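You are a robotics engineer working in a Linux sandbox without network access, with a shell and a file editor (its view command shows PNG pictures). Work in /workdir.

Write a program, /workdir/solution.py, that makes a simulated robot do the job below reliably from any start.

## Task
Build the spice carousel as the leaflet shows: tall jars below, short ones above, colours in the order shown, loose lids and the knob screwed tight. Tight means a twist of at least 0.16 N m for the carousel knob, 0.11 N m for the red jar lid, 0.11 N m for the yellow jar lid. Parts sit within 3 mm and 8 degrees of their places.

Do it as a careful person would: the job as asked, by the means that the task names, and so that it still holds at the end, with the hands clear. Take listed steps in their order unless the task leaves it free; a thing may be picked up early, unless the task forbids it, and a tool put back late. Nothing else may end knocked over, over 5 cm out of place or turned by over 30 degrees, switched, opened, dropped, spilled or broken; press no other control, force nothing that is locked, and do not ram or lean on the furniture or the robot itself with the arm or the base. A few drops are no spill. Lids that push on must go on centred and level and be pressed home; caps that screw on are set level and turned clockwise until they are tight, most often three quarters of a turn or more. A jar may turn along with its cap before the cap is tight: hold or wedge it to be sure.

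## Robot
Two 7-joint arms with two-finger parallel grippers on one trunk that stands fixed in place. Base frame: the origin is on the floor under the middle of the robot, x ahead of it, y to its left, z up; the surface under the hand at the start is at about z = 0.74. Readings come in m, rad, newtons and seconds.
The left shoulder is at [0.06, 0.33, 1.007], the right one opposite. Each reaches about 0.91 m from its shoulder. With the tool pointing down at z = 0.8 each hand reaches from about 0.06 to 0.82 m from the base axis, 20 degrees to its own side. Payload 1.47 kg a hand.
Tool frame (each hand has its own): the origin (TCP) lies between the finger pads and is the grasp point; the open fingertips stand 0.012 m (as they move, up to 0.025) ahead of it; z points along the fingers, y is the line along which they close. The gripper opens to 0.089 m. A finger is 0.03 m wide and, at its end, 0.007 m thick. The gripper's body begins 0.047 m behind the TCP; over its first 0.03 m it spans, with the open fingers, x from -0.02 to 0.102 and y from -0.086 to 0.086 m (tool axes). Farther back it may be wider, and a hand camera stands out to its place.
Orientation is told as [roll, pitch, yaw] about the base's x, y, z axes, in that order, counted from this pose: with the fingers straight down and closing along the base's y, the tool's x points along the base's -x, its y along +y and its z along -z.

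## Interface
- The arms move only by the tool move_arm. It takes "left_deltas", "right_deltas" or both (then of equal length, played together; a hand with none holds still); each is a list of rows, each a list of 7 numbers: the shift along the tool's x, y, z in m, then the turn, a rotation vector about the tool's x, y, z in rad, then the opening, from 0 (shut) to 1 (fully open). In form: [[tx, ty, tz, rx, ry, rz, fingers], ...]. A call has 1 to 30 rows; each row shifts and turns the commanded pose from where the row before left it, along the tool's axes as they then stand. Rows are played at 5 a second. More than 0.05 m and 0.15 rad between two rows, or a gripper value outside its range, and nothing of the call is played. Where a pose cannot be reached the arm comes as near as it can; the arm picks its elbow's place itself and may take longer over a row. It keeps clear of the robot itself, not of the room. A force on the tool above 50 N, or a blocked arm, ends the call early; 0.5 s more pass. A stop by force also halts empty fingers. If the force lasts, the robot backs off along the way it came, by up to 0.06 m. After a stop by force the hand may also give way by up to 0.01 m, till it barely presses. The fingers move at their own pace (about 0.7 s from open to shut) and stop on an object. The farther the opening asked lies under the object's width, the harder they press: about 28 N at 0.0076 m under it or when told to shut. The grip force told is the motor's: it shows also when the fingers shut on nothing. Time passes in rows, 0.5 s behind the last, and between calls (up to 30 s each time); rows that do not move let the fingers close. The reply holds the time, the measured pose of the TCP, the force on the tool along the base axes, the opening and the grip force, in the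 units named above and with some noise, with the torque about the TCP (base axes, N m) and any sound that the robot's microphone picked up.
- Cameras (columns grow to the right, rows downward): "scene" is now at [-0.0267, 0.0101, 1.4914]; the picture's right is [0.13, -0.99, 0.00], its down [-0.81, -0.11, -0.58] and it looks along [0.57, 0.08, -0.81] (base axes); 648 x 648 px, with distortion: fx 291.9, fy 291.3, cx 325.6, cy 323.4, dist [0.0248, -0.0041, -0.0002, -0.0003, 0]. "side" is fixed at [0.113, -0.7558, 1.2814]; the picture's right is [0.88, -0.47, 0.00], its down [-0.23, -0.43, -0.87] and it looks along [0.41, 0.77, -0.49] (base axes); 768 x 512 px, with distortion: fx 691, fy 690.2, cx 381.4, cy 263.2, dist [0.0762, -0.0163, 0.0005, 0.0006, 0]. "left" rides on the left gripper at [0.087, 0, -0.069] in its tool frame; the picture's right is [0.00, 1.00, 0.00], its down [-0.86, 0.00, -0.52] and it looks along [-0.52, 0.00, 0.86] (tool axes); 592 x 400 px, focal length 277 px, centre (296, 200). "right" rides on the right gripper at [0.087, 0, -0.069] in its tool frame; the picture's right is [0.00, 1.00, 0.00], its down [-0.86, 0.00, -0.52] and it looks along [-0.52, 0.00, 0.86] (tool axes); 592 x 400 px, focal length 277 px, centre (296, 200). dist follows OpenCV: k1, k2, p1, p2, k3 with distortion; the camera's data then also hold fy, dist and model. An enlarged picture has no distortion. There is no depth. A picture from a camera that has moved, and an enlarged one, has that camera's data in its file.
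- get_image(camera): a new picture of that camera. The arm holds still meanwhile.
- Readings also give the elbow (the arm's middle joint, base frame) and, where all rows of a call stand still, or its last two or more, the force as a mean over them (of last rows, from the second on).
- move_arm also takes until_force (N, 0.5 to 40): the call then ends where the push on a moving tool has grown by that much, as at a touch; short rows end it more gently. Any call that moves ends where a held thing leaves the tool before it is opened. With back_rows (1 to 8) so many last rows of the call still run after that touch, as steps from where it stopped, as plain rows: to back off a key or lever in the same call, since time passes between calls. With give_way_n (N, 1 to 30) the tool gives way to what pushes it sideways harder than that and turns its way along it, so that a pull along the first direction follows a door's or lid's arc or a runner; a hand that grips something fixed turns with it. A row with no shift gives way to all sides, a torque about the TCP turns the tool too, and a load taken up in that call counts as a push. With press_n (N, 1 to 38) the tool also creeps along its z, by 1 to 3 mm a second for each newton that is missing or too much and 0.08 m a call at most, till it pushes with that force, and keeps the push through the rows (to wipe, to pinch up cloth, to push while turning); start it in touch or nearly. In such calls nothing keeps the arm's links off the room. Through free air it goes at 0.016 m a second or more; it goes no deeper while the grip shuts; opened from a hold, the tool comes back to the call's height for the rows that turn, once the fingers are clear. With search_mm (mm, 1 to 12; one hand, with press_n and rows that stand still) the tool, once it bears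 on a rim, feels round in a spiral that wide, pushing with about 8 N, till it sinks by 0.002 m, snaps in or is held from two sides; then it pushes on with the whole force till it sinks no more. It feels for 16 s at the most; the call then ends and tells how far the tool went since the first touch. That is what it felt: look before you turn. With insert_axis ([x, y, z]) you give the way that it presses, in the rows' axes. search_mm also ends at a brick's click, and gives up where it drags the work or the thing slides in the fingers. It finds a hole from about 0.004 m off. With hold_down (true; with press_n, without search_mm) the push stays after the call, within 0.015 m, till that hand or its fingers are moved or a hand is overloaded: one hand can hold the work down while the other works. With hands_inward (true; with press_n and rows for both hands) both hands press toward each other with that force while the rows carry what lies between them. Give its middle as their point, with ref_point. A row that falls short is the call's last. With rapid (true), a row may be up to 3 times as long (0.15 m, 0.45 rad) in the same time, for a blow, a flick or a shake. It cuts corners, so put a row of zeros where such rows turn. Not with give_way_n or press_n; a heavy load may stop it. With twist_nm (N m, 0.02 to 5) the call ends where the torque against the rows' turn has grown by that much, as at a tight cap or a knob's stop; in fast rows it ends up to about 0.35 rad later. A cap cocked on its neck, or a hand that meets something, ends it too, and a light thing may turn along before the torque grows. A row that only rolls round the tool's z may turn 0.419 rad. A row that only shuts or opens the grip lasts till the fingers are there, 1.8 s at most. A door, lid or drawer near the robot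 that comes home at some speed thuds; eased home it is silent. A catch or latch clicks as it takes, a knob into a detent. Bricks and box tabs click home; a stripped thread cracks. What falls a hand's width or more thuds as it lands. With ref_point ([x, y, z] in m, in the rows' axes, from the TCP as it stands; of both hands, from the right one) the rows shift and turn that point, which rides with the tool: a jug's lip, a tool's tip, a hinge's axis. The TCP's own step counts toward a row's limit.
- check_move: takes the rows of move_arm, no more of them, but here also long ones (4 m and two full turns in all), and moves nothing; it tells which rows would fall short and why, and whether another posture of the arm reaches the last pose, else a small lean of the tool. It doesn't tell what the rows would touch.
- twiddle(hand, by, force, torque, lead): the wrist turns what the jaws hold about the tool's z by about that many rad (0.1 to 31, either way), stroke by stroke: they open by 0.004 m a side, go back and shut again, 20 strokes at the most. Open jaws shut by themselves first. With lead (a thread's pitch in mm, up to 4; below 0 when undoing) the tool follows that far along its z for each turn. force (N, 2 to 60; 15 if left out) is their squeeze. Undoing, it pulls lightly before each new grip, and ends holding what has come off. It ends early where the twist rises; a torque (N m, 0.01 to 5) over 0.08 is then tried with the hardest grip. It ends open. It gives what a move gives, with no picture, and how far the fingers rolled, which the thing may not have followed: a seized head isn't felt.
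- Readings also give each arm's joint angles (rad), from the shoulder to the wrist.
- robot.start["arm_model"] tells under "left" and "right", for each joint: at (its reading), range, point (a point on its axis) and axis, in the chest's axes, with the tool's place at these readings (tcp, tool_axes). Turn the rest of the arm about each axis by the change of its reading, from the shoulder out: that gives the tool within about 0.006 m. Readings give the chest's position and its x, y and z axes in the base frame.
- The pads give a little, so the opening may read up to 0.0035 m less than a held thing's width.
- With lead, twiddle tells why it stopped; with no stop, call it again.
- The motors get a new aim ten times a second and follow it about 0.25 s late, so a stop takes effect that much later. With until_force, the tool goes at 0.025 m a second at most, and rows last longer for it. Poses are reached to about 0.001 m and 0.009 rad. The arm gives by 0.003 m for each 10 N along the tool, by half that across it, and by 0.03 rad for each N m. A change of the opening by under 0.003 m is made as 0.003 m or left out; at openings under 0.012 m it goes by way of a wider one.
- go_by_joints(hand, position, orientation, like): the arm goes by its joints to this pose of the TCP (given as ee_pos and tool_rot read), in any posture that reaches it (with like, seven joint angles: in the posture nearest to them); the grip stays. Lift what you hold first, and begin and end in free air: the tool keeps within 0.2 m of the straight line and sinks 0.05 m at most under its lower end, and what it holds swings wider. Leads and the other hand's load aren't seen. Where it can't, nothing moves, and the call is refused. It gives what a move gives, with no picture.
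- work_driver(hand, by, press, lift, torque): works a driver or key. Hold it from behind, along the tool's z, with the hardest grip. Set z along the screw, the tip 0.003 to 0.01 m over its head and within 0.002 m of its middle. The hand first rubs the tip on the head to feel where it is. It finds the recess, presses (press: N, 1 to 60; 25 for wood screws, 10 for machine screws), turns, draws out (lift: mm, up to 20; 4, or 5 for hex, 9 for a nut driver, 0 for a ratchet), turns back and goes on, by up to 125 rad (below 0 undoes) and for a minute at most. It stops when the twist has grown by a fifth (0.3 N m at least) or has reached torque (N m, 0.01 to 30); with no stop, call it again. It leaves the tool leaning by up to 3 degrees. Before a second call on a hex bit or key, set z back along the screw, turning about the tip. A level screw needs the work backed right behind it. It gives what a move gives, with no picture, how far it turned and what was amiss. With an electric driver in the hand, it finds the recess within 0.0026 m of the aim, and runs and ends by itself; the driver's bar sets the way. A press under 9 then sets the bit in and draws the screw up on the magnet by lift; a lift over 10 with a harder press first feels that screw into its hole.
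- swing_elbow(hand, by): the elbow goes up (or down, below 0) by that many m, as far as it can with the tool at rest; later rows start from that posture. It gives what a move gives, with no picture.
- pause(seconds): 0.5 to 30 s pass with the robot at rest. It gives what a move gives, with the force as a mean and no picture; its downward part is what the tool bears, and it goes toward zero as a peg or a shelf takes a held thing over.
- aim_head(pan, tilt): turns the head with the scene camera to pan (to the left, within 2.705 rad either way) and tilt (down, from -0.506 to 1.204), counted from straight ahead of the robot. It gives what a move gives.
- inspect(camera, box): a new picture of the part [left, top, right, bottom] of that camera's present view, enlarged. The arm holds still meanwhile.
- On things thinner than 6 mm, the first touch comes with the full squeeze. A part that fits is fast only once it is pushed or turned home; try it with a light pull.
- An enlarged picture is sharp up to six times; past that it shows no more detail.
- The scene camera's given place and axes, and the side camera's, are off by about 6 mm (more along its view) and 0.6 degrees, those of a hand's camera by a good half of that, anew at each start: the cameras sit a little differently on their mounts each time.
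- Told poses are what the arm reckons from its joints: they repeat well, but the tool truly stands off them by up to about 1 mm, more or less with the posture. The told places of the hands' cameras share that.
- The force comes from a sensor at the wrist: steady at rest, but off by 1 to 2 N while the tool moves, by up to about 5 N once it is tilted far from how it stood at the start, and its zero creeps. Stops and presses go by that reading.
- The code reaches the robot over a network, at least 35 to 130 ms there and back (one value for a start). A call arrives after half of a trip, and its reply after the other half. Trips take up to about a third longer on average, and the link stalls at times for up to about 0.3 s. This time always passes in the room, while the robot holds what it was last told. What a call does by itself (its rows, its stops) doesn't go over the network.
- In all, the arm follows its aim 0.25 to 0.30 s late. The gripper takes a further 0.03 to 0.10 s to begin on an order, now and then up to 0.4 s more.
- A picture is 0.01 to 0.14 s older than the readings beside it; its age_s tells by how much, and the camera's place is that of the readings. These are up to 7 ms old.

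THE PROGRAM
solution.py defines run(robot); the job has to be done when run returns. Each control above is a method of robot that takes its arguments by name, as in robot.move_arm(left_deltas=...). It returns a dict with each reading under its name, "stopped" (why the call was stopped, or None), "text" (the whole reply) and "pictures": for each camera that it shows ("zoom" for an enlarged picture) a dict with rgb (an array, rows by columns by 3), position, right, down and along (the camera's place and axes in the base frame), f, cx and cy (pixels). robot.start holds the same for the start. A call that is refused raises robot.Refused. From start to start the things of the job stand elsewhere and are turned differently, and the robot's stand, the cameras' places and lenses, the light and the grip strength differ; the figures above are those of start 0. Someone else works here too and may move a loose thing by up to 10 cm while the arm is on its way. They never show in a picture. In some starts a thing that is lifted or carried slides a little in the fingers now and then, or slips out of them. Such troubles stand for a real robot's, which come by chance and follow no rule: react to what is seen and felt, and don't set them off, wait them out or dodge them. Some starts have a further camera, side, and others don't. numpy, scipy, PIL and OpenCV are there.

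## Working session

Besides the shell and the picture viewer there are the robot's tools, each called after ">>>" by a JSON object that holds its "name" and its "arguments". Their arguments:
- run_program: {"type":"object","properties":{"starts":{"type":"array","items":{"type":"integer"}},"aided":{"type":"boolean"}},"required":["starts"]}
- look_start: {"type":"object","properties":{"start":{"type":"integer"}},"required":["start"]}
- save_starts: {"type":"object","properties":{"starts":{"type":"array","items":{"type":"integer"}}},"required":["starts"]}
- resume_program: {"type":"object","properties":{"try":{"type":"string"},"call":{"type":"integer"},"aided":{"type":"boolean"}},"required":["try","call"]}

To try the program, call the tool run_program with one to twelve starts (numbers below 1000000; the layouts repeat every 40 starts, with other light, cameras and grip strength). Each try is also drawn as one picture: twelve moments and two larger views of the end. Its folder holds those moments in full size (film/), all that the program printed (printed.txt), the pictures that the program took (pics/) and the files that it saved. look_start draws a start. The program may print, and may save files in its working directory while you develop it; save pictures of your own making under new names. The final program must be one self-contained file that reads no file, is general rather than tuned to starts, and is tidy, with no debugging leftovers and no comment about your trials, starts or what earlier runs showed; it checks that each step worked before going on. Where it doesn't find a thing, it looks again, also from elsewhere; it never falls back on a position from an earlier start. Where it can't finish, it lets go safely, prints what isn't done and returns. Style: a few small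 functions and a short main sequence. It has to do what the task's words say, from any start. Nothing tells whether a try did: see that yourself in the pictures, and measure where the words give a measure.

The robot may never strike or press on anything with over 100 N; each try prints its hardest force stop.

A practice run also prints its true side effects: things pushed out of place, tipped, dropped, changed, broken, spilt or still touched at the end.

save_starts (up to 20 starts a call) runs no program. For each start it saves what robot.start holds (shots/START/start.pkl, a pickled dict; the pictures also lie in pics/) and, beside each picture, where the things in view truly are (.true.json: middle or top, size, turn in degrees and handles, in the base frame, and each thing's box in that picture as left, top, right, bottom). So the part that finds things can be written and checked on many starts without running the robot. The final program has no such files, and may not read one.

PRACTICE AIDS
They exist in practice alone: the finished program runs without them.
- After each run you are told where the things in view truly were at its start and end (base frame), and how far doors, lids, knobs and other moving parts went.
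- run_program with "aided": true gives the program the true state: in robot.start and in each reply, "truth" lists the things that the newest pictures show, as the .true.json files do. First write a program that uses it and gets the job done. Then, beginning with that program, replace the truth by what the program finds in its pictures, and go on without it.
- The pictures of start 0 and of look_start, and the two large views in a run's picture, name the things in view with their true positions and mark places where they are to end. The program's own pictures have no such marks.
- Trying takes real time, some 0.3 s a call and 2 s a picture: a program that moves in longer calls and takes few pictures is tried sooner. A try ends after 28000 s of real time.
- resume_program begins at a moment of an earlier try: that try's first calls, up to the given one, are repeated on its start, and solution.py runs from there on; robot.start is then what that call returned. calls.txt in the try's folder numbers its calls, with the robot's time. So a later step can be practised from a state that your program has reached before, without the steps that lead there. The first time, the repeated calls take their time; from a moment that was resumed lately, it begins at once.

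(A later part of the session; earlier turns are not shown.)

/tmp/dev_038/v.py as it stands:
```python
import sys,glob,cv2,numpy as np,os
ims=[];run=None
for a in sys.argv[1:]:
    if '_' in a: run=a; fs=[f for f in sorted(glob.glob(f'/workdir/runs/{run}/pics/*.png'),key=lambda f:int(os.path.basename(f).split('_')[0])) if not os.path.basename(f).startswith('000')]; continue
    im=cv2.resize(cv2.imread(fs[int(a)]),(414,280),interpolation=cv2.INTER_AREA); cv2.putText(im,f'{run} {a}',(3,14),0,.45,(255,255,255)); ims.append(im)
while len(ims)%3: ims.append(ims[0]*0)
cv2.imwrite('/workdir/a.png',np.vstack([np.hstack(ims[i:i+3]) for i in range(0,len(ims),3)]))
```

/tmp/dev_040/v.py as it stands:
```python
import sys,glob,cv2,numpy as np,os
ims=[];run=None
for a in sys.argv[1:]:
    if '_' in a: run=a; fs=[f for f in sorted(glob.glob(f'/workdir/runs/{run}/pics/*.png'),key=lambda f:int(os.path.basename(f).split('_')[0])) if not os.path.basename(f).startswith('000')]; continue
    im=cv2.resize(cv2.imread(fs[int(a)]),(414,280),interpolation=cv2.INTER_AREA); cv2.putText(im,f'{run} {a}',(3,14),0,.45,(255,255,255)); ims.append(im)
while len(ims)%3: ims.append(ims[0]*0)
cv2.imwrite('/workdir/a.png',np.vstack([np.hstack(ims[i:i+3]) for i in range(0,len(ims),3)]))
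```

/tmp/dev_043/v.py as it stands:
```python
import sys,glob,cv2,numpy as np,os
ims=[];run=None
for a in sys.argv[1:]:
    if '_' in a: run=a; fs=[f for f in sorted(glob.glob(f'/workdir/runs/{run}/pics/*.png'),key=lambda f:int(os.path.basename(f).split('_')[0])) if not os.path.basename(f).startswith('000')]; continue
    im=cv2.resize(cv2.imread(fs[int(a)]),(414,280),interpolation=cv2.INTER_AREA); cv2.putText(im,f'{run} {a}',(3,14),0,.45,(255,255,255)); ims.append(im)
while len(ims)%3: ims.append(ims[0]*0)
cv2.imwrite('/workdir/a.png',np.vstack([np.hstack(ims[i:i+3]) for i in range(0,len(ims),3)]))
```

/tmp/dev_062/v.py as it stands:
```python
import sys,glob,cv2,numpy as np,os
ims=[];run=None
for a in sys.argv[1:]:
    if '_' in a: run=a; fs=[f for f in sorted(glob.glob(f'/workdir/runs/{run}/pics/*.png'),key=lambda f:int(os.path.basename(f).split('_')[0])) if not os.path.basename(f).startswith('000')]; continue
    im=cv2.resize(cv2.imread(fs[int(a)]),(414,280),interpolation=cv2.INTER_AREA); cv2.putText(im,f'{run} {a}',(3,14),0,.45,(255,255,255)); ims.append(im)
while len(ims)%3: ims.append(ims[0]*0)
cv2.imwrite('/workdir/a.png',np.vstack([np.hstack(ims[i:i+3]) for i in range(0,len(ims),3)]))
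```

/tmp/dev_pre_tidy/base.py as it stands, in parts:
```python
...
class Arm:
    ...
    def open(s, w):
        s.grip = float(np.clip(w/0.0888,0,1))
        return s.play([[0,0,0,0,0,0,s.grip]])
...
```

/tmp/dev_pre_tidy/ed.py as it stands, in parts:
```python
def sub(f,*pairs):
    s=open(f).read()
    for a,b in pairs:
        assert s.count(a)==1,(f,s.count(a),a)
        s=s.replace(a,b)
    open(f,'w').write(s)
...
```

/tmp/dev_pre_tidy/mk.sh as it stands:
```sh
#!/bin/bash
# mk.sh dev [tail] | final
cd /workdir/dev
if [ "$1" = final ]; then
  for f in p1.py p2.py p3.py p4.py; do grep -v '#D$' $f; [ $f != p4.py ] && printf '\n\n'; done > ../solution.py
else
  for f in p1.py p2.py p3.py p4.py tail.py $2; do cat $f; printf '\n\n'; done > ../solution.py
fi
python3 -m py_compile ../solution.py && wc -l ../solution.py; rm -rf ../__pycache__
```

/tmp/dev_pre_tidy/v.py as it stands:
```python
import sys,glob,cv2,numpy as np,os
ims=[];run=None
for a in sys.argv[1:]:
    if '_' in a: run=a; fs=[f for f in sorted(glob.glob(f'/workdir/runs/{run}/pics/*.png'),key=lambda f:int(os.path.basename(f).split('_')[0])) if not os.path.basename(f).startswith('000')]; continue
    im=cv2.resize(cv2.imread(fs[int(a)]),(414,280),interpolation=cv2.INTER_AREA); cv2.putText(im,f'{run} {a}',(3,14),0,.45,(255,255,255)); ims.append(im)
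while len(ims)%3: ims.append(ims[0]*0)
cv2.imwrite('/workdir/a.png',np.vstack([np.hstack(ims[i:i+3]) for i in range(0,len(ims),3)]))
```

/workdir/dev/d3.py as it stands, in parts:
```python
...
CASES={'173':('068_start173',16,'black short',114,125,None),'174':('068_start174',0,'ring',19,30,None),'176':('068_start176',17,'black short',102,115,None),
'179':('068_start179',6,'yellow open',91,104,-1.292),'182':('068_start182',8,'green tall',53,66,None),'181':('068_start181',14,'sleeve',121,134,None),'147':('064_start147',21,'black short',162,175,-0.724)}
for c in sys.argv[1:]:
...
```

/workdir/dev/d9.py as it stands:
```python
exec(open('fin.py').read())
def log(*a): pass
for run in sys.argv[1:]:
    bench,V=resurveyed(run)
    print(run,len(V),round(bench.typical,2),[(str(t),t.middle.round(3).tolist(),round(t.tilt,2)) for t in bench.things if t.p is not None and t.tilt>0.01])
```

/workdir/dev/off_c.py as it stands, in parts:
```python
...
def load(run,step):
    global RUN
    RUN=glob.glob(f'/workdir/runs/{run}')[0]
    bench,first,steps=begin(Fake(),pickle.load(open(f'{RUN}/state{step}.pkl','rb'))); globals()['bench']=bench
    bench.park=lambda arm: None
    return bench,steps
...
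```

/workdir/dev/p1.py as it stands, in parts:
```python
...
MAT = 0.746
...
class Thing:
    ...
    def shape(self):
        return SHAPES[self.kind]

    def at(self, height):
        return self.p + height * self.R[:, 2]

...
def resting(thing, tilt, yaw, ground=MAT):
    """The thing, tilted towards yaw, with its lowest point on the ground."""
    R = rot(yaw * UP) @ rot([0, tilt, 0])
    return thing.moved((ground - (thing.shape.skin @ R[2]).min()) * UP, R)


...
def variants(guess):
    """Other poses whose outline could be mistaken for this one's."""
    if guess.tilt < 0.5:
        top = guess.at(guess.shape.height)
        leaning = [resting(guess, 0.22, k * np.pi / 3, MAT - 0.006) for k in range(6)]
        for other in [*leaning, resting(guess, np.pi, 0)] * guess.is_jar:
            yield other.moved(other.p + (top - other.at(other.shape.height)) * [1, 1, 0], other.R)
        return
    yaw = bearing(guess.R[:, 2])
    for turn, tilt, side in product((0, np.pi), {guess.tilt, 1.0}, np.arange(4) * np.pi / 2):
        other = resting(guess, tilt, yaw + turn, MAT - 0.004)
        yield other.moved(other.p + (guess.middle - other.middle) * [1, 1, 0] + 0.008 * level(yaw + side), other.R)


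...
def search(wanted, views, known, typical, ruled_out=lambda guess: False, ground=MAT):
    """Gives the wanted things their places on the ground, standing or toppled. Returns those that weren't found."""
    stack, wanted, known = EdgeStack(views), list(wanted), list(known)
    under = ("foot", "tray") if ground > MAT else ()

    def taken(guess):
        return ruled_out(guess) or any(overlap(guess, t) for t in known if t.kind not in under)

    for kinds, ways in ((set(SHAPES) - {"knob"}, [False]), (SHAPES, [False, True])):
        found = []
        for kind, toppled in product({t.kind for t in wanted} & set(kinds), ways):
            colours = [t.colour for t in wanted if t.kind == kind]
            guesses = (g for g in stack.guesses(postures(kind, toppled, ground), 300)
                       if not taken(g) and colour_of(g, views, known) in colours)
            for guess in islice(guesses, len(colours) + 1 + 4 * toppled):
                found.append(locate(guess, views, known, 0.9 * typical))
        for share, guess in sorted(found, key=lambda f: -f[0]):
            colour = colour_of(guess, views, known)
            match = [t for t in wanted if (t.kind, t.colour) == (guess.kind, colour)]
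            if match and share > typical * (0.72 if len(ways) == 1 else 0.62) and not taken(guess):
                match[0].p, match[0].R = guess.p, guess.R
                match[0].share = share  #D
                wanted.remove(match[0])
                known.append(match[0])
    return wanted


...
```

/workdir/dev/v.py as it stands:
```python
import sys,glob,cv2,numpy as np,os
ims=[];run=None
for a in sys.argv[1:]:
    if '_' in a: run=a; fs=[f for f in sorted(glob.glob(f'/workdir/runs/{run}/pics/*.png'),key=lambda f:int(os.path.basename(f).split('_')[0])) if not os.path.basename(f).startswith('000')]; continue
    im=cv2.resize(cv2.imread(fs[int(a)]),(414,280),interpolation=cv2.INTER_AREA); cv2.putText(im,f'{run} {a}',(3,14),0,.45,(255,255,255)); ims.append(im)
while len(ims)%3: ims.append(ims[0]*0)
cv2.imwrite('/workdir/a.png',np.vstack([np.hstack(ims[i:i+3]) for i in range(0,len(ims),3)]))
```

```bash
cd /workdir/dev; sed -n 1,166p p1.py
```

```text
"""Builds the spice carousel. Lengths are in metres, angles in radians, places in the base frame."""
from collections import Counter, namedtuple
from contextlib import suppress
from copy import copy
from itertools import islice, product

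import cv2
import numpy as np
from scipy.spatial.distance import cdist
from scipy.spatial.transform import Rotation

UP = np.array([0.0, 0.0, 1.0])
MAT = 0.746
CELL = 0.0025
TABLE = (0.30, 1.00, -0.62, 0.74)
POCKET_CIRCLE = 0.058
COLOURS = ("red", "yellow", "green", "blue", "black", "white")      # anticlockwise from above
HUES = {"red": 0.0, "wood": 0.8, "yellow": 1.55, "green": 2.4, "blue": -2.05}


def rot(vector):
    return Rotation.from_rotvec(vector).as_matrix()


def unit(v):
    return v / np.maximum(np.linalg.norm(v, axis=-1, keepdims=True), 1e-12)


def wrap(angle, period=2 * np.pi):
    return (angle + period / 2) % period - period / 2


def level(angle):
    """The level unit vector of an azimuth."""
    return np.stack([np.cos(angle), np.sin(angle), np.zeros_like(angle)], -1)


def bearing(v):
    return np.arctan2(v[1], v[0])


# ---------------------------------------------------------------- models of the parts and the hand

class Shape:
    """A turned part, in mm as (radius, height): its profile, the circles on it that show, and its coloured ones."""

    def __init__(self, profile, rims, paint, pockets=()):
        self.r, self.z = np.array(profile, float).T / 1000
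        self.height = self.z[-1]
        rims = [(0, *c) for c in rims] + [(POCKET_CIRCLE * level(k * np.pi / 3), *c) for c in pockets for k in range(6)]
        self.rims, self.tangents = np.hstack([self.circle(c, r / 1000, z / 1000) for c, r, z in rims])
        self.paint = np.vstack([self.circle(0, r / 1000, z / 1000)[0] for r, z in paint])
        self.walls = np.array([(np.interp(z, self.z[i:i + 2], self.r[i:i + 2]), z, dr / dz)
                               for i, (dr, dz) in enumerate(zip(np.diff(self.r), np.diff(self.z))) if abs(dr) < 2 * dz
                               for z in np.arange(self.z[i] + 0.0015, self.z[i + 1] - 0.001, 0.003)])
        steps = np.r_[0, np.cumsum(np.hypot(np.diff(self.r), np.diff(self.z)))]
        along = np.unique(np.r_[steps, np.arange(0, steps[-1], 0.009)])
        skin = [*zip(np.interp(along, steps, self.r), np.interp(along, steps, self.z)), (self.r[-1] / 2, self.height)]
        self.skin = np.vstack([self.circle(0, r, z)[0][::2] for r, z in skin] + [self.rims[::3]])

    @staticmethod
    def circle(centre, r, z):
        a = np.linspace(0, 2 * np.pi, 12 + int(r * 900), endpoint=False)
        return np.array([centre + r * level(a) + z * UP, level(a + np.pi / 2)])

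    def outline(self, eye):
        """Points and tangents of the rims, and of the silhouette as seen from eye."""
        r, z, slope = self.walls.T
        cosine = (r + slope * (eye[2] - z)) / max(np.hypot(*eye[:2]), 1e-6)
        r, z, slope, cosine = (np.tile(v[abs(cosine) < 1], 2)[:, None] for v in (r, z, slope, cosine))
        out = level(bearing(eye) + np.arccos(cosine[:, 0]) * np.repeat([1, -1], len(r) // 2))
        return np.vstack([self.rims, r * out + z * UP]), np.vstack([self.tangents, unit(slope * out + UP)])


def jar_shape(height, label, lidded):
    rims = [(21, z) for z in (0.5, *label)]
    band = [(21.2, z) for z in np.linspace(label[0] + 2, label[1] - 2, 4)]
    if lidded:
        return Shape([(21, 0), (21, height - 12), (21.5, height - 12), (21.5, height + 2)],
                     rims + [(21.5, height - 11.5), (21.5, height + 1.6)], band + [(12, height + 2.2), (21.7, height - 5)])
    return Shape([(21, 0), (21, height - 14), (18, height - 12), (18, height)],
                 rims + [(21, height - 14), (18, height - 12), (18, height), (15.8, height)], band)


SHAPES = {
    "foot": Shape([(75, 0), (75, 12), (20, 18), (4, 18), (4, 169), (3.1, 171)], [(75, 0), (75, 12), (3.5, 171)], [(50, 16)]),
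    "tray": Shape([(85, 0), (85, 5), (12.5, 5), (12.5, 30)], [(85, 0), (85, 5), (12.5, 30), (4.2, 30)], [(25, 5.2)],
                  pockets=[(22.3, 14), (25.5, 14)]),
    "ring": Shape([(20, 0), (20, 8)], [(20, 8), (20, 0), (4.2, 7.5)], [(10, 8.2), (15, 8.2)]),
    "sleeve": Shape([(11.2, 0), (11.2, 70)], [(11.2, 70), (11.2, 0), (4.3, 69), (4.3, 1)], [(11.4, 35), (8, 70.2)]),
    "knob": Shape([(12, 0), (12, 15), (8.5, 36), (16.5, 41), (16.5, 54), (11, 60)],
                  [(12, 0), (16.5, 41), (16.5, 54), (11, 60)], [(12.2, 8), (16.7, 47), (6, 60.2)]),
    "lid": Shape([(21.5, 0), (21.5, 14)], [(21.5, 0), (21.5, 13.6)], [(8, 14.2), (15, 14.2), (21.7, 7)]),
    "tall": jar_shape(82, (16.5, 52.5), True), "open tall": jar_shape(82, (16.5, 52.5), False),
    "short": jar_shape(52, (11, 34), True), "open short": jar_shape(52, (11, 34), False),
}


class Thing:
    """A part with its pose: p is the middle of its underside, the third column of R its axis."""

    def __init__(self, kind, colour=None, p=None, R=np.eye(3)):
        self.kind, self.colour, self.p, self.R = kind, colour, p, R
        self.riders, self.turned, self.was_missed = [], 0.0, False

    def __str__(self):
        return f"{self.colour} {self.kind}" + " jar" * self.is_jar

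    @property
    def is_jar(self):
        return self.kind.endswith(("tall", "short"))

    @property
    def shape(self):
        return SHAPES[self.kind]

    def at(self, height):
        return self.p + height * self.R[:, 2]

    @property
    def middle(self):
        return self.at(self.shape.height / 2)

    @property
    def skin(self):
        return self.p + self.shape.skin @ self.R.T

    @property
    def tilt(self):
        return np.arccos(np.clip(self.R[2, 2], -1, 1))

    @property
    def is_down(self):
        return self.skin[:, 2].min() < MAT + 0.015

    def moved(self, p, R=np.eye(3)):
        return Thing(self.kind, self.colour, np.array(p, float), R)

    def place(self, p, R):
        """Gives the part a new pose; what rides on it goes along."""
        for rider in self.riders:
            rider.place(p + R @ self.R.T @ (rider.p - self.p), R @ self.R.T @ rider.R)
        self.p, self.R = p, R

    def holds(self, points, margin=0.0):
        """Which points lie in the part, grown by margin."""
        q, s = (points - self.p) @ self.R, self.shape
        return np.hypot(q[..., 0], q[..., 1]) < np.interp(q[..., 2], s.z, s.r, -1, -1) + margin

    def in_sight(self, points, eye, others=()):
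        """Which of these points on the part are not hidden from eye by the part itself or by others."""
        rays = points[:, None] + unit(eye - points)[:, None] * np.r_[0.001, 0.003:0.15:0.005][:, None]
        hidden = self.holds(rays, -0.0003).any(1)
        for other in others:
            gap = np.linalg.norm(rays[:, ::4] - other.middle, axis=2).min(initial=1)
            if other is not self and gap < other.shape.r.max() + other.shape.height / 2 + 0.01:
                hidden |= other.holds(rays[:, 1:], 0.0015).any(1)
        return ~hidden

    def outline(self, eye, others=()):
        points, tangents = self.shape.outline((eye - self.p) @ self.R)
        points, tangents = self.p + points @ self.R.T, tangents @ self.R.T
        seen = self.in_sight(points, eye, others)
        pieces = [(points[seen], tangents[seen])] + [jar.outline(eye, others) for jar in self.riders]
        return tuple(np.vstack(piece) for piece in zip(*pieces))
```

```bash
cd /workdir; python3 - <<'E'
import json,glob
for s in (203,197):
    seen={}
    for f in glob.glob(f'shots/{s}/pics/*.true.json'):
        j=json.load(open(f)); 
        for t in (j if isinstance(j,list) else j.get('things',j)):
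            seen[t['name']]=t
    print(s); 
    for n,t in seen.items(): print('  ',n,{k:v for k,v in t.items() if k not in('name','box','handles','size')})
E
cat runs/072_start197/printed.txt; cd dev; python3 v.py 072_start203 2 3 4 10 11 12 13 8 6
```

```text
203
   carousel foot {'centre': [0.61, 0.053, 0.831], 'yaw': -90.0, 'tilt': 0, 'foot_top_z': [0.746, 0.917]}
   glide ring {'centre': [0.479, 0.234, 0.75], 'yaw': -96.0, 'tilt': 0, 'foot_top_z': [0.746, 0.754]}
   spacer sleeve {'centre': [0.596, 0.184, 0.781], 'yaw': 90.0, 'tilt': 0, 'foot_top_z': [0.746, 0.816]}
   carousel tray {'centre': [0.618, -0.176, 0.761], 'yaw': -84.0, 'tilt': 0, 'foot_top_z': [0.746, 0.776]}
   paprika jar {'centre': [0.489, 0.363, 0.787], 'yaw': -77.0, 'tilt': 0, 'foot_top_z': [0.746, 0.828]}
   cumin jar {'centre': [0.48, 0.173, 0.787], 'yaw': 95.0, 'tilt': 0, 'foot_top_z': [0.746, 0.828]}
   oregano jar {'centre': [0.368, 0.322, 0.788], 'yaw': -42.0, 'tilt': 0, 'foot_top_z': [0.746, 0.83]}
   salt jar {'centre': [0.673, 0.196, 0.788], 'yaw': -30.0, 'tilt': 0, 'foot_top_z': [0.746, 0.83]}
   pepper jar {'centre': [0.361, 0.203, 0.788], 'yaw': -79.0, 'tilt': 0, 'foot_top_z': [0.746, 0.83]}
   garlic jar {'centre': [0.432, 0.541, 0.778], 'yaw': 63.0, 'tilt': 61, 'foot_top_z': [0.735, 0.82]}
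   chili jar {'centre': [0.48, -0.147, 0.772], 'yaw': 95.0, 'tilt': 0, 'foot_top_z': [0.746, 0.798]}
   turmeric jar {'centre': [0.377, -0.362, 0.773], 'yaw': 105.0, 'tilt': 0, 'foot_top_z': [0.746, 0.8]}
   coriander jar {'centre': [0.48, -0.067, 0.773], 'yaw': -117.0, 'tilt': 0, 'foot_top_z': [0.746, 0.8]}
   thyme jar {'centre': [0.488, -0.4, 0.771], 'yaw': -121.0, 'tilt': 12, 'foot_top_z': [0.738, 0.803]}
   cloves jar {'centre': [0.38, -0.188, 0.773], 'yaw': 59.0, 'tilt': 0, 'foot_top_z': [0.746, 0.8]}
197
   carousel foot {'centre': [0.697, -0.041, 0.831], 'yaw': -92.0, 'tilt': 0, 'foot_top_z': [0.746, 0.917]}
   glide ring {'centre': [0.568, 0.005, 0.75], 'yaw': -92.0, 'tilt': 0, 'foot_top_z': [0.746, 0.754]}
   spacer sleeve {'centre': [0.535, -0.078, 0.781], 'yaw': 41.0, 'tilt': 0, 'foot_top_z': [0.746, 0.816]}
   carousel tray {'centre': [0.698, -0.256, 0.761], 'yaw': -92.0, 'tilt': 0, 'foot_top_z': [0.746, 0.776]}
   paprika jar {'centre': [0.549, 0.218, 0.787], 'yaw': 5.0, 'tilt': 0, 'foot_top_z': [0.746, 0.828]}
   cumin jar {'centre': [0.577, 0.145, 0.787], 'yaw': -24.0, 'tilt': 0, 'foot_top_z': [0.746, 0.828]}
   oregano jar {'centre': [0.492, 0.377, 0.788], 'yaw': -46.0, 'tilt': 0, 'foot_top_z': [0.746, 0.83]}
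   salt jar {'centre': [0.577, 0.354, 0.788], 'yaw': -72.0, 'tilt': 0, 'foot_top_z': [0.746, 0.83]}
   pepper jar {'centre': [0.48, 0.134, 0.788], 'yaw': 6.0, 'tilt': 0, 'foot_top_z': [0.746, 0.83]}
   garlic jar {'centre': [0.471, 0.243, 0.788], 'yaw': 119.0, 'tilt': 0, 'foot_top_z': [0.746, 0.83]}
   chili jar {'centre': [0.56, -0.268, 0.772], 'yaw': -79.0, 'tilt': 0, 'foot_top_z': [0.746, 0.798]}
   turmeric jar {'centre': [0.426, -0.374, 0.773], 'yaw': -94.0, 'tilt': 0, 'foot_top_z': [0.746, 0.8]}
   coriander jar {'centre': [0.517, -0.197, 0.773], 'yaw': -131.0, 'tilt': 0, 'foot_top_z': [0.746, 0.8]}
   thyme jar {'centre': [0.493, -0.449, 0.773], 'yaw': 134.0, 'tilt': 0, 'foot_top_z': [0.746, 0.8]}
   cloves jar {'centre': [0.491, -0.266, 0.773], 'yaw': -85.0, 'tilt': 0, 'foot_top_z': [0.746, 0.8]}
Trouble: the left arm was stopped: stopped in row 5 (left hand): the held thing left the tool; the commanded pose is now the measured one
Trouble: can't find the black tall jar
Trouble: can't find the black tall jar
Trouble: can't find the black tall jar
Trouble: can't find the black tall jar
Trouble: can't find the black tall jar
Not done: tall jars, yellow lid of the tall jar, red lid of the tall jar, sleeve, upper tray, short jars, red lid of the short jar, colours over each other, knob, last check of the colours
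```

View /workdir/a.png

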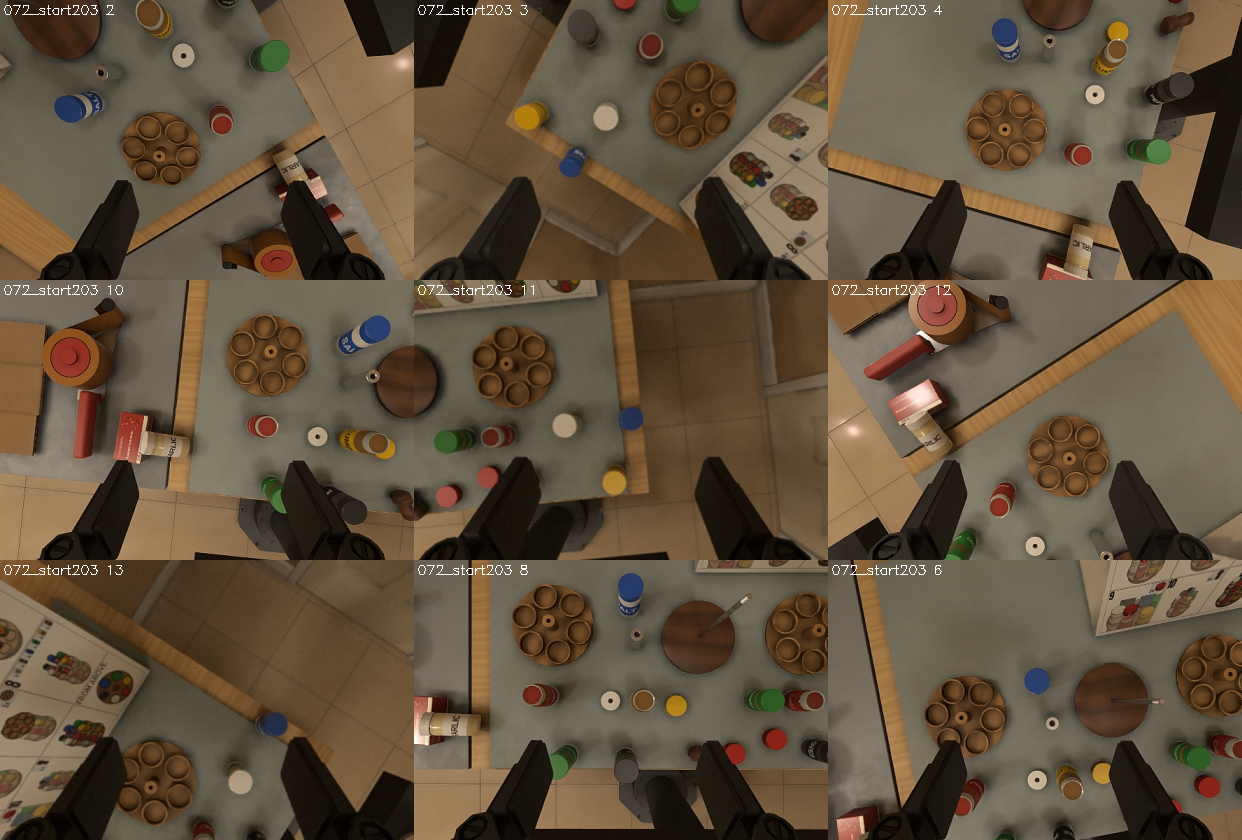

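```bash
cd /workdir/dev; python3 - <<'E'
L=[l.split() for l in open('/workdir/runs/072_start197/calls.txt')]
ab={'get_image':'I','move_arm':'m','check_move':'c','go_by_joints':'J'}
s='';n=0
for l in L:
    k=ab.get(l[3],'?')
    if k=='I': n+=1; k=f'[{n-1}]'
    s+=k
print(s[:900])
E
```

```text
[0][1]m[2]m[3]m[4]m[5]m[6]m[7]m[8]m[9]m[10]m[11]m[12]m[13]JJcm[14]mJcm[15]cmmmmmmmmcmm[16]mmmmmmmm[17]mJcm[18]mJcm[19]cmmmmmmmmcm[20]mmmmmmmm[21]mJcm[22]cmmmmmmmcmm[23]mmmmmmmm[24]mJcm[25]cmmmmmmmcmmmmJm[26]m[27]m[28]m[29]m[30]m[31]m[32]m[33]m[34]m[35]m[36]m[37]JJcm[38]mJJcm[39]mJm[40]m[41]m[42]m[43]m[44]m[45]m[46]m[47]m[48]m[49]m[50]m[51]mJmJm[52]m[53]m[54]m[55]m[56]m[57]m[58]m[59]m[60]m[61]m[62]m[63]mmmJmmmJm[64]m[65]m[66]m[67]m[68]m[69]m[70]m[71]m[72]m[73]m[74]m[75]JJcm[76]mJJcm[77]mJm[78]m[79]m[80]m[81]m[82]m[83]m[84]m[85]m[86]m[87]m[88]m[89]mJmJm[90]m[91]m[92]m[93]m[94]m[95]m[96]m[97]m[98]m[99]m[100]m[101]mmmJmmmJm[102]m[103]m[104]m[105]m[106]m[107]m[108]m[109]m[110]m[111]m[112]m[113]JJcm[114]mJJcm[115]mJm[116]m[117]m[118]m[119]m[120]m[121]m[122]m[123]m[124]m[125]m[126]m[127]mJmJm[128]m[129]m[130]m[131]m[132]m[133]m[134]m[135]m[136]m[137]m[138]m[139]mmmJmmmJm[140]m[141]m[142]m[143]m
```

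```bash
cd /workdir/dev; python3 v.py 072_start197 22 23 24 25 26 28 30 32 34
```

```text
(no output)
```

View /workdir/a.png

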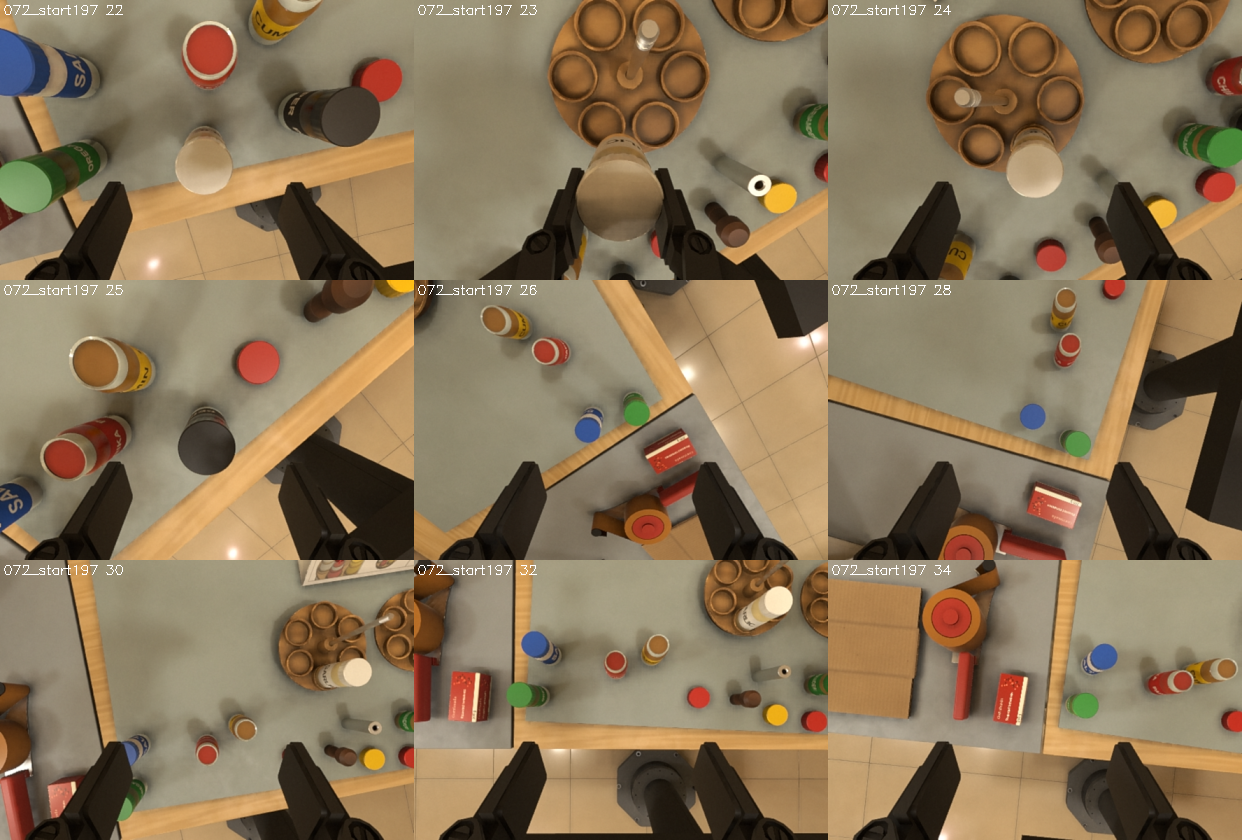

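```bash
cd /workdir/dev; mkdir -p keep_d; cp p?.py keep_d/; cat ed.py; cat e32.py | head -40; cat > e40.py <<'E'
from ed import *
sub('p1.py','''        top = guess.at(guess.shape.height)
        leaning = [resting(guess, 0.22, k * np.pi / 3, MAT - 0.006) for k in range(6)]
        for other in [*leaning, resting(guess, np.pi, 0)] * guess.is_jar:
''','''        top = guess.at(guess.shape.height)
        for other in [resting(guess, 0.22, k * np.pi / 3, MAT - 0.006) for k in range(6)] * guess.is_jar:
''')
E
python3 e40.py; diff keep_b/p1.py p1.py
```

```text
def sub(f,*pairs):
    s=open(f).read()
    for a,b in pairs:
        assert s.count(a)==1,(f,s.count(a),a)
        s=s.replace(a,b)
    open(f,'w').write(s)
def between(f,a,b,new):
    s=open(f).read(); i=s.index(a); j=s.index(b,i) if b else len(s)
    open(f,'w').write(s[:i]+new+s[j:])
from ed import *
between('p1.py','def postures(','def overlap(','''def postures(kind, toppled, ground=MAT):
    """The ways in which a thing may stand, or else may have fallen."""
    thing = Thing(kind)
    if not toppled:
        return [resting(thing, 0, yaw, ground) for yaw in np.arange(8 if kind == "tray" else 1) * np.pi / 24]
    tilts = (1.47,) if kind == "knob" else (1.57, 1.0, 0.3) + (1.9,) * (ground > MAT)
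    fallen = [resting(thing, tilt, yaw, ground - 0.002) for yaw in np.arange(24) * np.pi / 12 for tilt in tilts]
    return fallen + [resting(thing, np.pi, 0, ground)] * thing.is_jar


''')
sub('p1.py',('''        top = guess.at(guess.shape.height)
        for other in (resting(guess, 0.22, k * np.pi / 3, MAT - 0.006) for k in range(6) if guess.is_jar):
            yield other.moved(other.p + (top - other.at(other.shape.height)) * [1, 1, 0], other.R)
        return
''','''        top = guess.at(guess.shape.height)
        leaning = [resting(guess, 0.22, k * np.pi / 3, MAT - 0.006) for k in range(6)]
        for other in [*leaning, resting(guess, np.pi, 0)] * guess.is_jar:
            yield other.moved(other.p + (top - other.at(other.shape.height)) * [1, 1, 0], other.R)
        return
'''),
('''def search(wanted, views, known, typical, leaflet=None):
    """Gives the wanted things their places, standing or toppled. Returns those that weren't found."""
''','''def search(wanted, views, known, typical, ruled_out=lambda guess: False, ground=MAT):
    """Gives the wanted things their places on the ground, standing or toppled. Returns those that weren't found."""
'''),
('''        behind = leaflet is not None and guess.middle[0] > leaflet[0, 0] and guess.middle[1] < leaflet[:, 1].max()
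        return behind or any(overlap(guess, t) for t in known)
''','''        return ruled_out(guess) or any(overlap(guess, t) for t in known if ground == MAT or t.kind != "tray")
'''),
('stack.guesses(postures(kind, toppled), 300)','stack.guesses(postures(kind, toppled, ground), 300)'))
sub('p3.py',('''    def obstacles(self,''','''    @property
    def grounds(self):
        """The heights at which a fallen thing may rest: on the mat, on the foot or the top tray, on its jars."""
        return [MAT, self.top.p[2] + 0.014] + [jar.at(jar.shape.height)[2] for jar in self.top.riders[:1]]

    def rules_out(self, guess):
        """Whether nothing can be there: behind the leaflet, or in the air beside the carousel."""
        behind = guess.middle[0] > self.leaflet[0, 0] and guess.middle[1] < self.leaflet[:, 1].max()
355a356,358
>         lengthwise, across = abs(tangents @ thing.R[:, 2]) > 0.7, (points - thing.middle) @ thing.R[:, 1]
>         if thing.is_jar and 1.5 < thing.tilt < 1.6:           # seen aslant, a lying jar covers more than its width
>             points = points + np.outer(0.12 * across * lengthwise, thing.R[:, 1])
357c360
<         sides = 2 * (abs(tangents @ thing.R[:, 2]) > 0.7) + ((points - thing.middle) @ thing.R[:, 1] > 0)
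---
>         sides = 2 * lengthwise + (across > 0)
381,385c384,391
< def postures(kind, toppled):
<     if toppled:
<         return [resting(Thing(kind), tilt, yaw, MAT - 0.002) for yaw in np.arange(24) * np.pi / 12
<                 for tilt in ((1.47,) if kind == "knob" else (1.57, 1.0, 0.3))]
<     return [resting(Thing(kind), 0, yaw) for yaw in np.arange(8 if kind == "tray" else 1) * np.pi / 24]
---
> def postures(kind, toppled, ground=MAT):
>     """The ways in which a thing may stand, or else may have fallen."""
>     thing = Thing(kind)
>     if not toppled:
>         return [resting(thing, 0, yaw, ground) for yaw in np.arange(8 if kind == "tray" else 1) * np.pi / 24]
>     tilts = (1.47,) if kind == "knob" else (1.57, 1.0, 0.3) + (0.6, 1.9) * int(ground > MAT)
>     fallen = [resting(thing, tilt, yaw, ground - 0.002) for yaw in np.arange(24) * np.pi / 12 for tilt in tilts]
>     return fallen + [resting(thing, np.pi, 0, ground)] * thing.is_jar
409c415,416
<         for other in (resting(guess, 0.22, k * np.pi / 3, MAT - 0.006) for k in range(6) if guess.is_jar):
---
>         leaning = [resting(guess, 0.22, k * np.pi / 3, MAT - 0.006) for k in range(6)]
>         for other in [*leaning, resting(guess, np.pi, 0)] * guess.is_jar:
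413c420
<     for turn, tilt, shift in product((0, np.pi), {guess.tilt, 1.0}, (-0.008, 0.008)):
---
>     for turn, tilt, side in product((0, np.pi), {guess.tilt, 1.0}, np.arange(4) * np.pi / 2):
415c422
<         yield other.moved(other.p + (guess.middle - other.middle) * [1, 1, 0] + shift * level(yaw), other.R)
---
>         yield other.moved(other.p + (guess.middle - other.middle) * [1, 1, 0] + 0.008 * level(yaw + side), other.R)
427,428c434,435
< def search(wanted, views, known, typical, leaflet=None):
<     """Gives the wanted things their places, standing or toppled. Returns those that weren't found."""
---
> def search(wanted, views, known, typical, ruled_out=lambda guess: False, ground=MAT):
>     """Gives the wanted things their places on the ground, standing or toppled. Returns those that weren't found."""
429a437
>     under = ("foot", "tray") if ground > MAT else ()
432,433c440
<         behind = leaflet is not None and guess.middle[0] > leaflet[0, 0] and guess.middle[1] < leaflet[:, 1].max()
<         return behind or any(overlap(guess, t) for t in known)
---
>         return ruled_out(guess) or any(overlap(guess, t) for t in known if t.kind not in under)
439c446
<             guesses = (g for g in stack.guesses(postures(kind, toppled), 300)
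---
>             guesses = (g for g in stack.guesses(postures(kind, toppled, ground), 300)Traceback (most recent call last):
  File "/workdir/dev/e40.py", line 2, in <module>
    sub('p1.py','''        top = guess.at(guess.shape.height)
    ~~~^^^^^^^^^^^^^^^^^^^^^^^^^^^^^^^^^^^^^^^^^^^^^^^^^^^^^^
            leaning = [resting(guess, 0.22, k * np.pi / 3, MAT - 0.006) for k in range(6)]
            ^^^^^^^^^^^^^^^^^^^^^^^^^^^^^^^^^^^^^^^^^^^^^^^^^^^^^^^^^^^^^^^^^^^^^^^^^^^^^^
    ...<2 lines>...
            for other in [resting(guess, 0.22, k * np.pi / 3, MAT - 0.006) for k in range(6)] * guess.is_jar:
            ^^^^^^^^^^^^^^^^^^^^^^^^^^^^^^^^^^^^^^^^^^^^^^^^^^^^^^^^^^^^^^^^^^^^^^^^^^^^^^^^^^^^^^^^^^^^^^^^^
    ''')
    ^^^^
  File "/workdir/dev/ed.py", line 3, in sub
    for a,b in pairs:
        ^^^
ValueError: too many values to unpack (expected 2)
```

```bash
cd /workdir/dev; cat > e40.py <<'E'
from ed import *
sub('p1.py',('''        top = guess.at(guess.shape.height)
        leaning = [resting(guess, 0.22, k * np.pi / 3, MAT - 0.006) for k in range(6)]
        for other in [*leaning, resting(guess, np.pi, 0)] * guess.is_jar:
''','''        top = guess.at(guess.shape.height)
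        for other in (resting(guess, 0.22, k * np.pi / 3, MAT - 0.006) for k in range(6) if guess.is_jar):
'''))
E
python3 e40.py; sed -i "s/^'179':('068_start179',6,'yellow open',91,104,-1.292),/'179':('068_start179',6,'yellow open',91,104,-1.292),'179b':('069_start179',0,'blue short',124,135,None),/" d3.py; ls /workdir/runs/069_start179/ | head -40; (time python3 d3.py 173 179b 147) 2>&1 | tail -20
```

```text
calls.txt
film
film.png
joints.txt
log.txt
pics
pics.pkl
printed.txt
solution.py
state0.pkl
state1.pkl
state10.pkl
state11.pkl
state12.pkl
state13.pkl
state14.pkl
state15.pkl
state16.pkl
state2.pkl
state3.pkl
state4.pkl
state5.pkl
state6.pkl
state7.pkl
state8.pkl
state9.pkl
state99.pkl
173 0.746 ('found', array([ 0.652 , -0.1329,  0.7736]), np.float64(3.13), np.float64(0.95)) 17.5
    [(np.float64(0.02), 14, 'left'), (np.float64(0.02), 20, 'left'), (np.float64(0.05), 14, 'right')]
179b 0.746 ('found', array([ 0.7311, -0.1488,  0.774 ]), np.float64(3.13), np.float64(0.88)) 9.6
    [(np.float64(0.04), 20, 'right'), (np.float64(0.05), 14, 'right'), (np.float64(0.14), 12, 'right')]
147 0.746 missing 18.8
147 0.886 ('found', array([0.7445, 0.007 , 0.9086]), np.float64(1.9), np.float64(0.71)) 6.8
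    [(np.float64(0.77), 19, 'left'), (np.float64(0.94), 5, 'left'), (np.float64(1.2), 6, 'left')]

real	0m54.146s
user	0m55.241s
sys	0m0.802s
```

```bash
cd /workdir/dev; cat > e41.py <<'E'
from ed import *
sub('p1.py',('''        for share, guess in sorted(found, key=lambda f: -f[0]):
''','''        for share, guess in sorted(found, key=lambda f: 0.1 * (f[1].tilt > 2.8) - f[0]):   # upside down is least likely
'''))
E
python3 e41.py; (python3 d9.py 072_start203 072_start198 072_start199 > o1.txt 2>&1 & python3 d3.py 173 179b > o2.txt 2>&1; python3 d9.py 072_start200 072_start201 >> o2.txt 2>&1; wait); cat o1.txt o2.txt | sed 's/np.float64//g'; ./mk.sh final; python3 lint.py
```

```text
072_start203 14 0.78 [('wood knob', [0.358, 0.048, 0.761], (1.45)), ('white tall jar', [0.431, 0.541, 0.778], (1.07)), ('blue short jar', [0.489, -0.401, 0.77], (0.09))]
072_start198 14 0.74 [('wood knob', [0.41, -0.042, 0.761], (1.46))]
072_start199 14 0.77 [('wood knob', [0.539, 0.054, 0.761], (1.47))]
173 0.746 ('found', array([ 0.652 , -0.1329,  0.7736]), (3.13), (0.95)) 16.2
    [((0.02), 14, 'left'), ((0.02), 20, 'left'), ((0.05), 14, 'right')]
179b 0.746 ('found', array([ 0.7311, -0.1488,  0.774 ]), (3.13), (0.88)) 9.9
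    [((0.04), 20, 'right'), ((0.05), 14, 'right'), ((0.14), 12, 'right')]
072_start200 14 0.78 [('wood knob', [0.492, 0.038, 0.76], (1.43))]
072_start201 14 0.79 [('wood knob', [0.576, 0.024, 0.761], (1.47))]
1777 ../solution.py
attrs stored never loaded set()
unused top run
[(37, 'fit'), (27, 'lower'), (26, 'leaflet_steps'), (26, 'add_jar'), (25, 'steady'), (24, 'search'), (24, 'crews'), (23, 'turn_tray'), (23, 'take'), (23, 'screw_lid'), (22, 'attempt'), (21, 'screw_knob')] 177
long lines []
314 samples.append(np.log(view.sample(view.image, view.project(seen)[None])[0] / view.camera.mat))
344 gx, gy = (cv2.Sobel(cv2.log(image + 15), -1, *d, scale=0.125) for d in ((0, 1), (1, 0)))
1722 print(f"Trouble: {trouble}")
1771 return print(f"Not done: nothing is built, since {trouble}")
1777 print("Not done:", ", ".join(dict.fromkeys(name for name, *_ in steps)))
```

```bash
cd /workdir/dev; cp ../solution.py final_e.py
```

```text
(no output)
```

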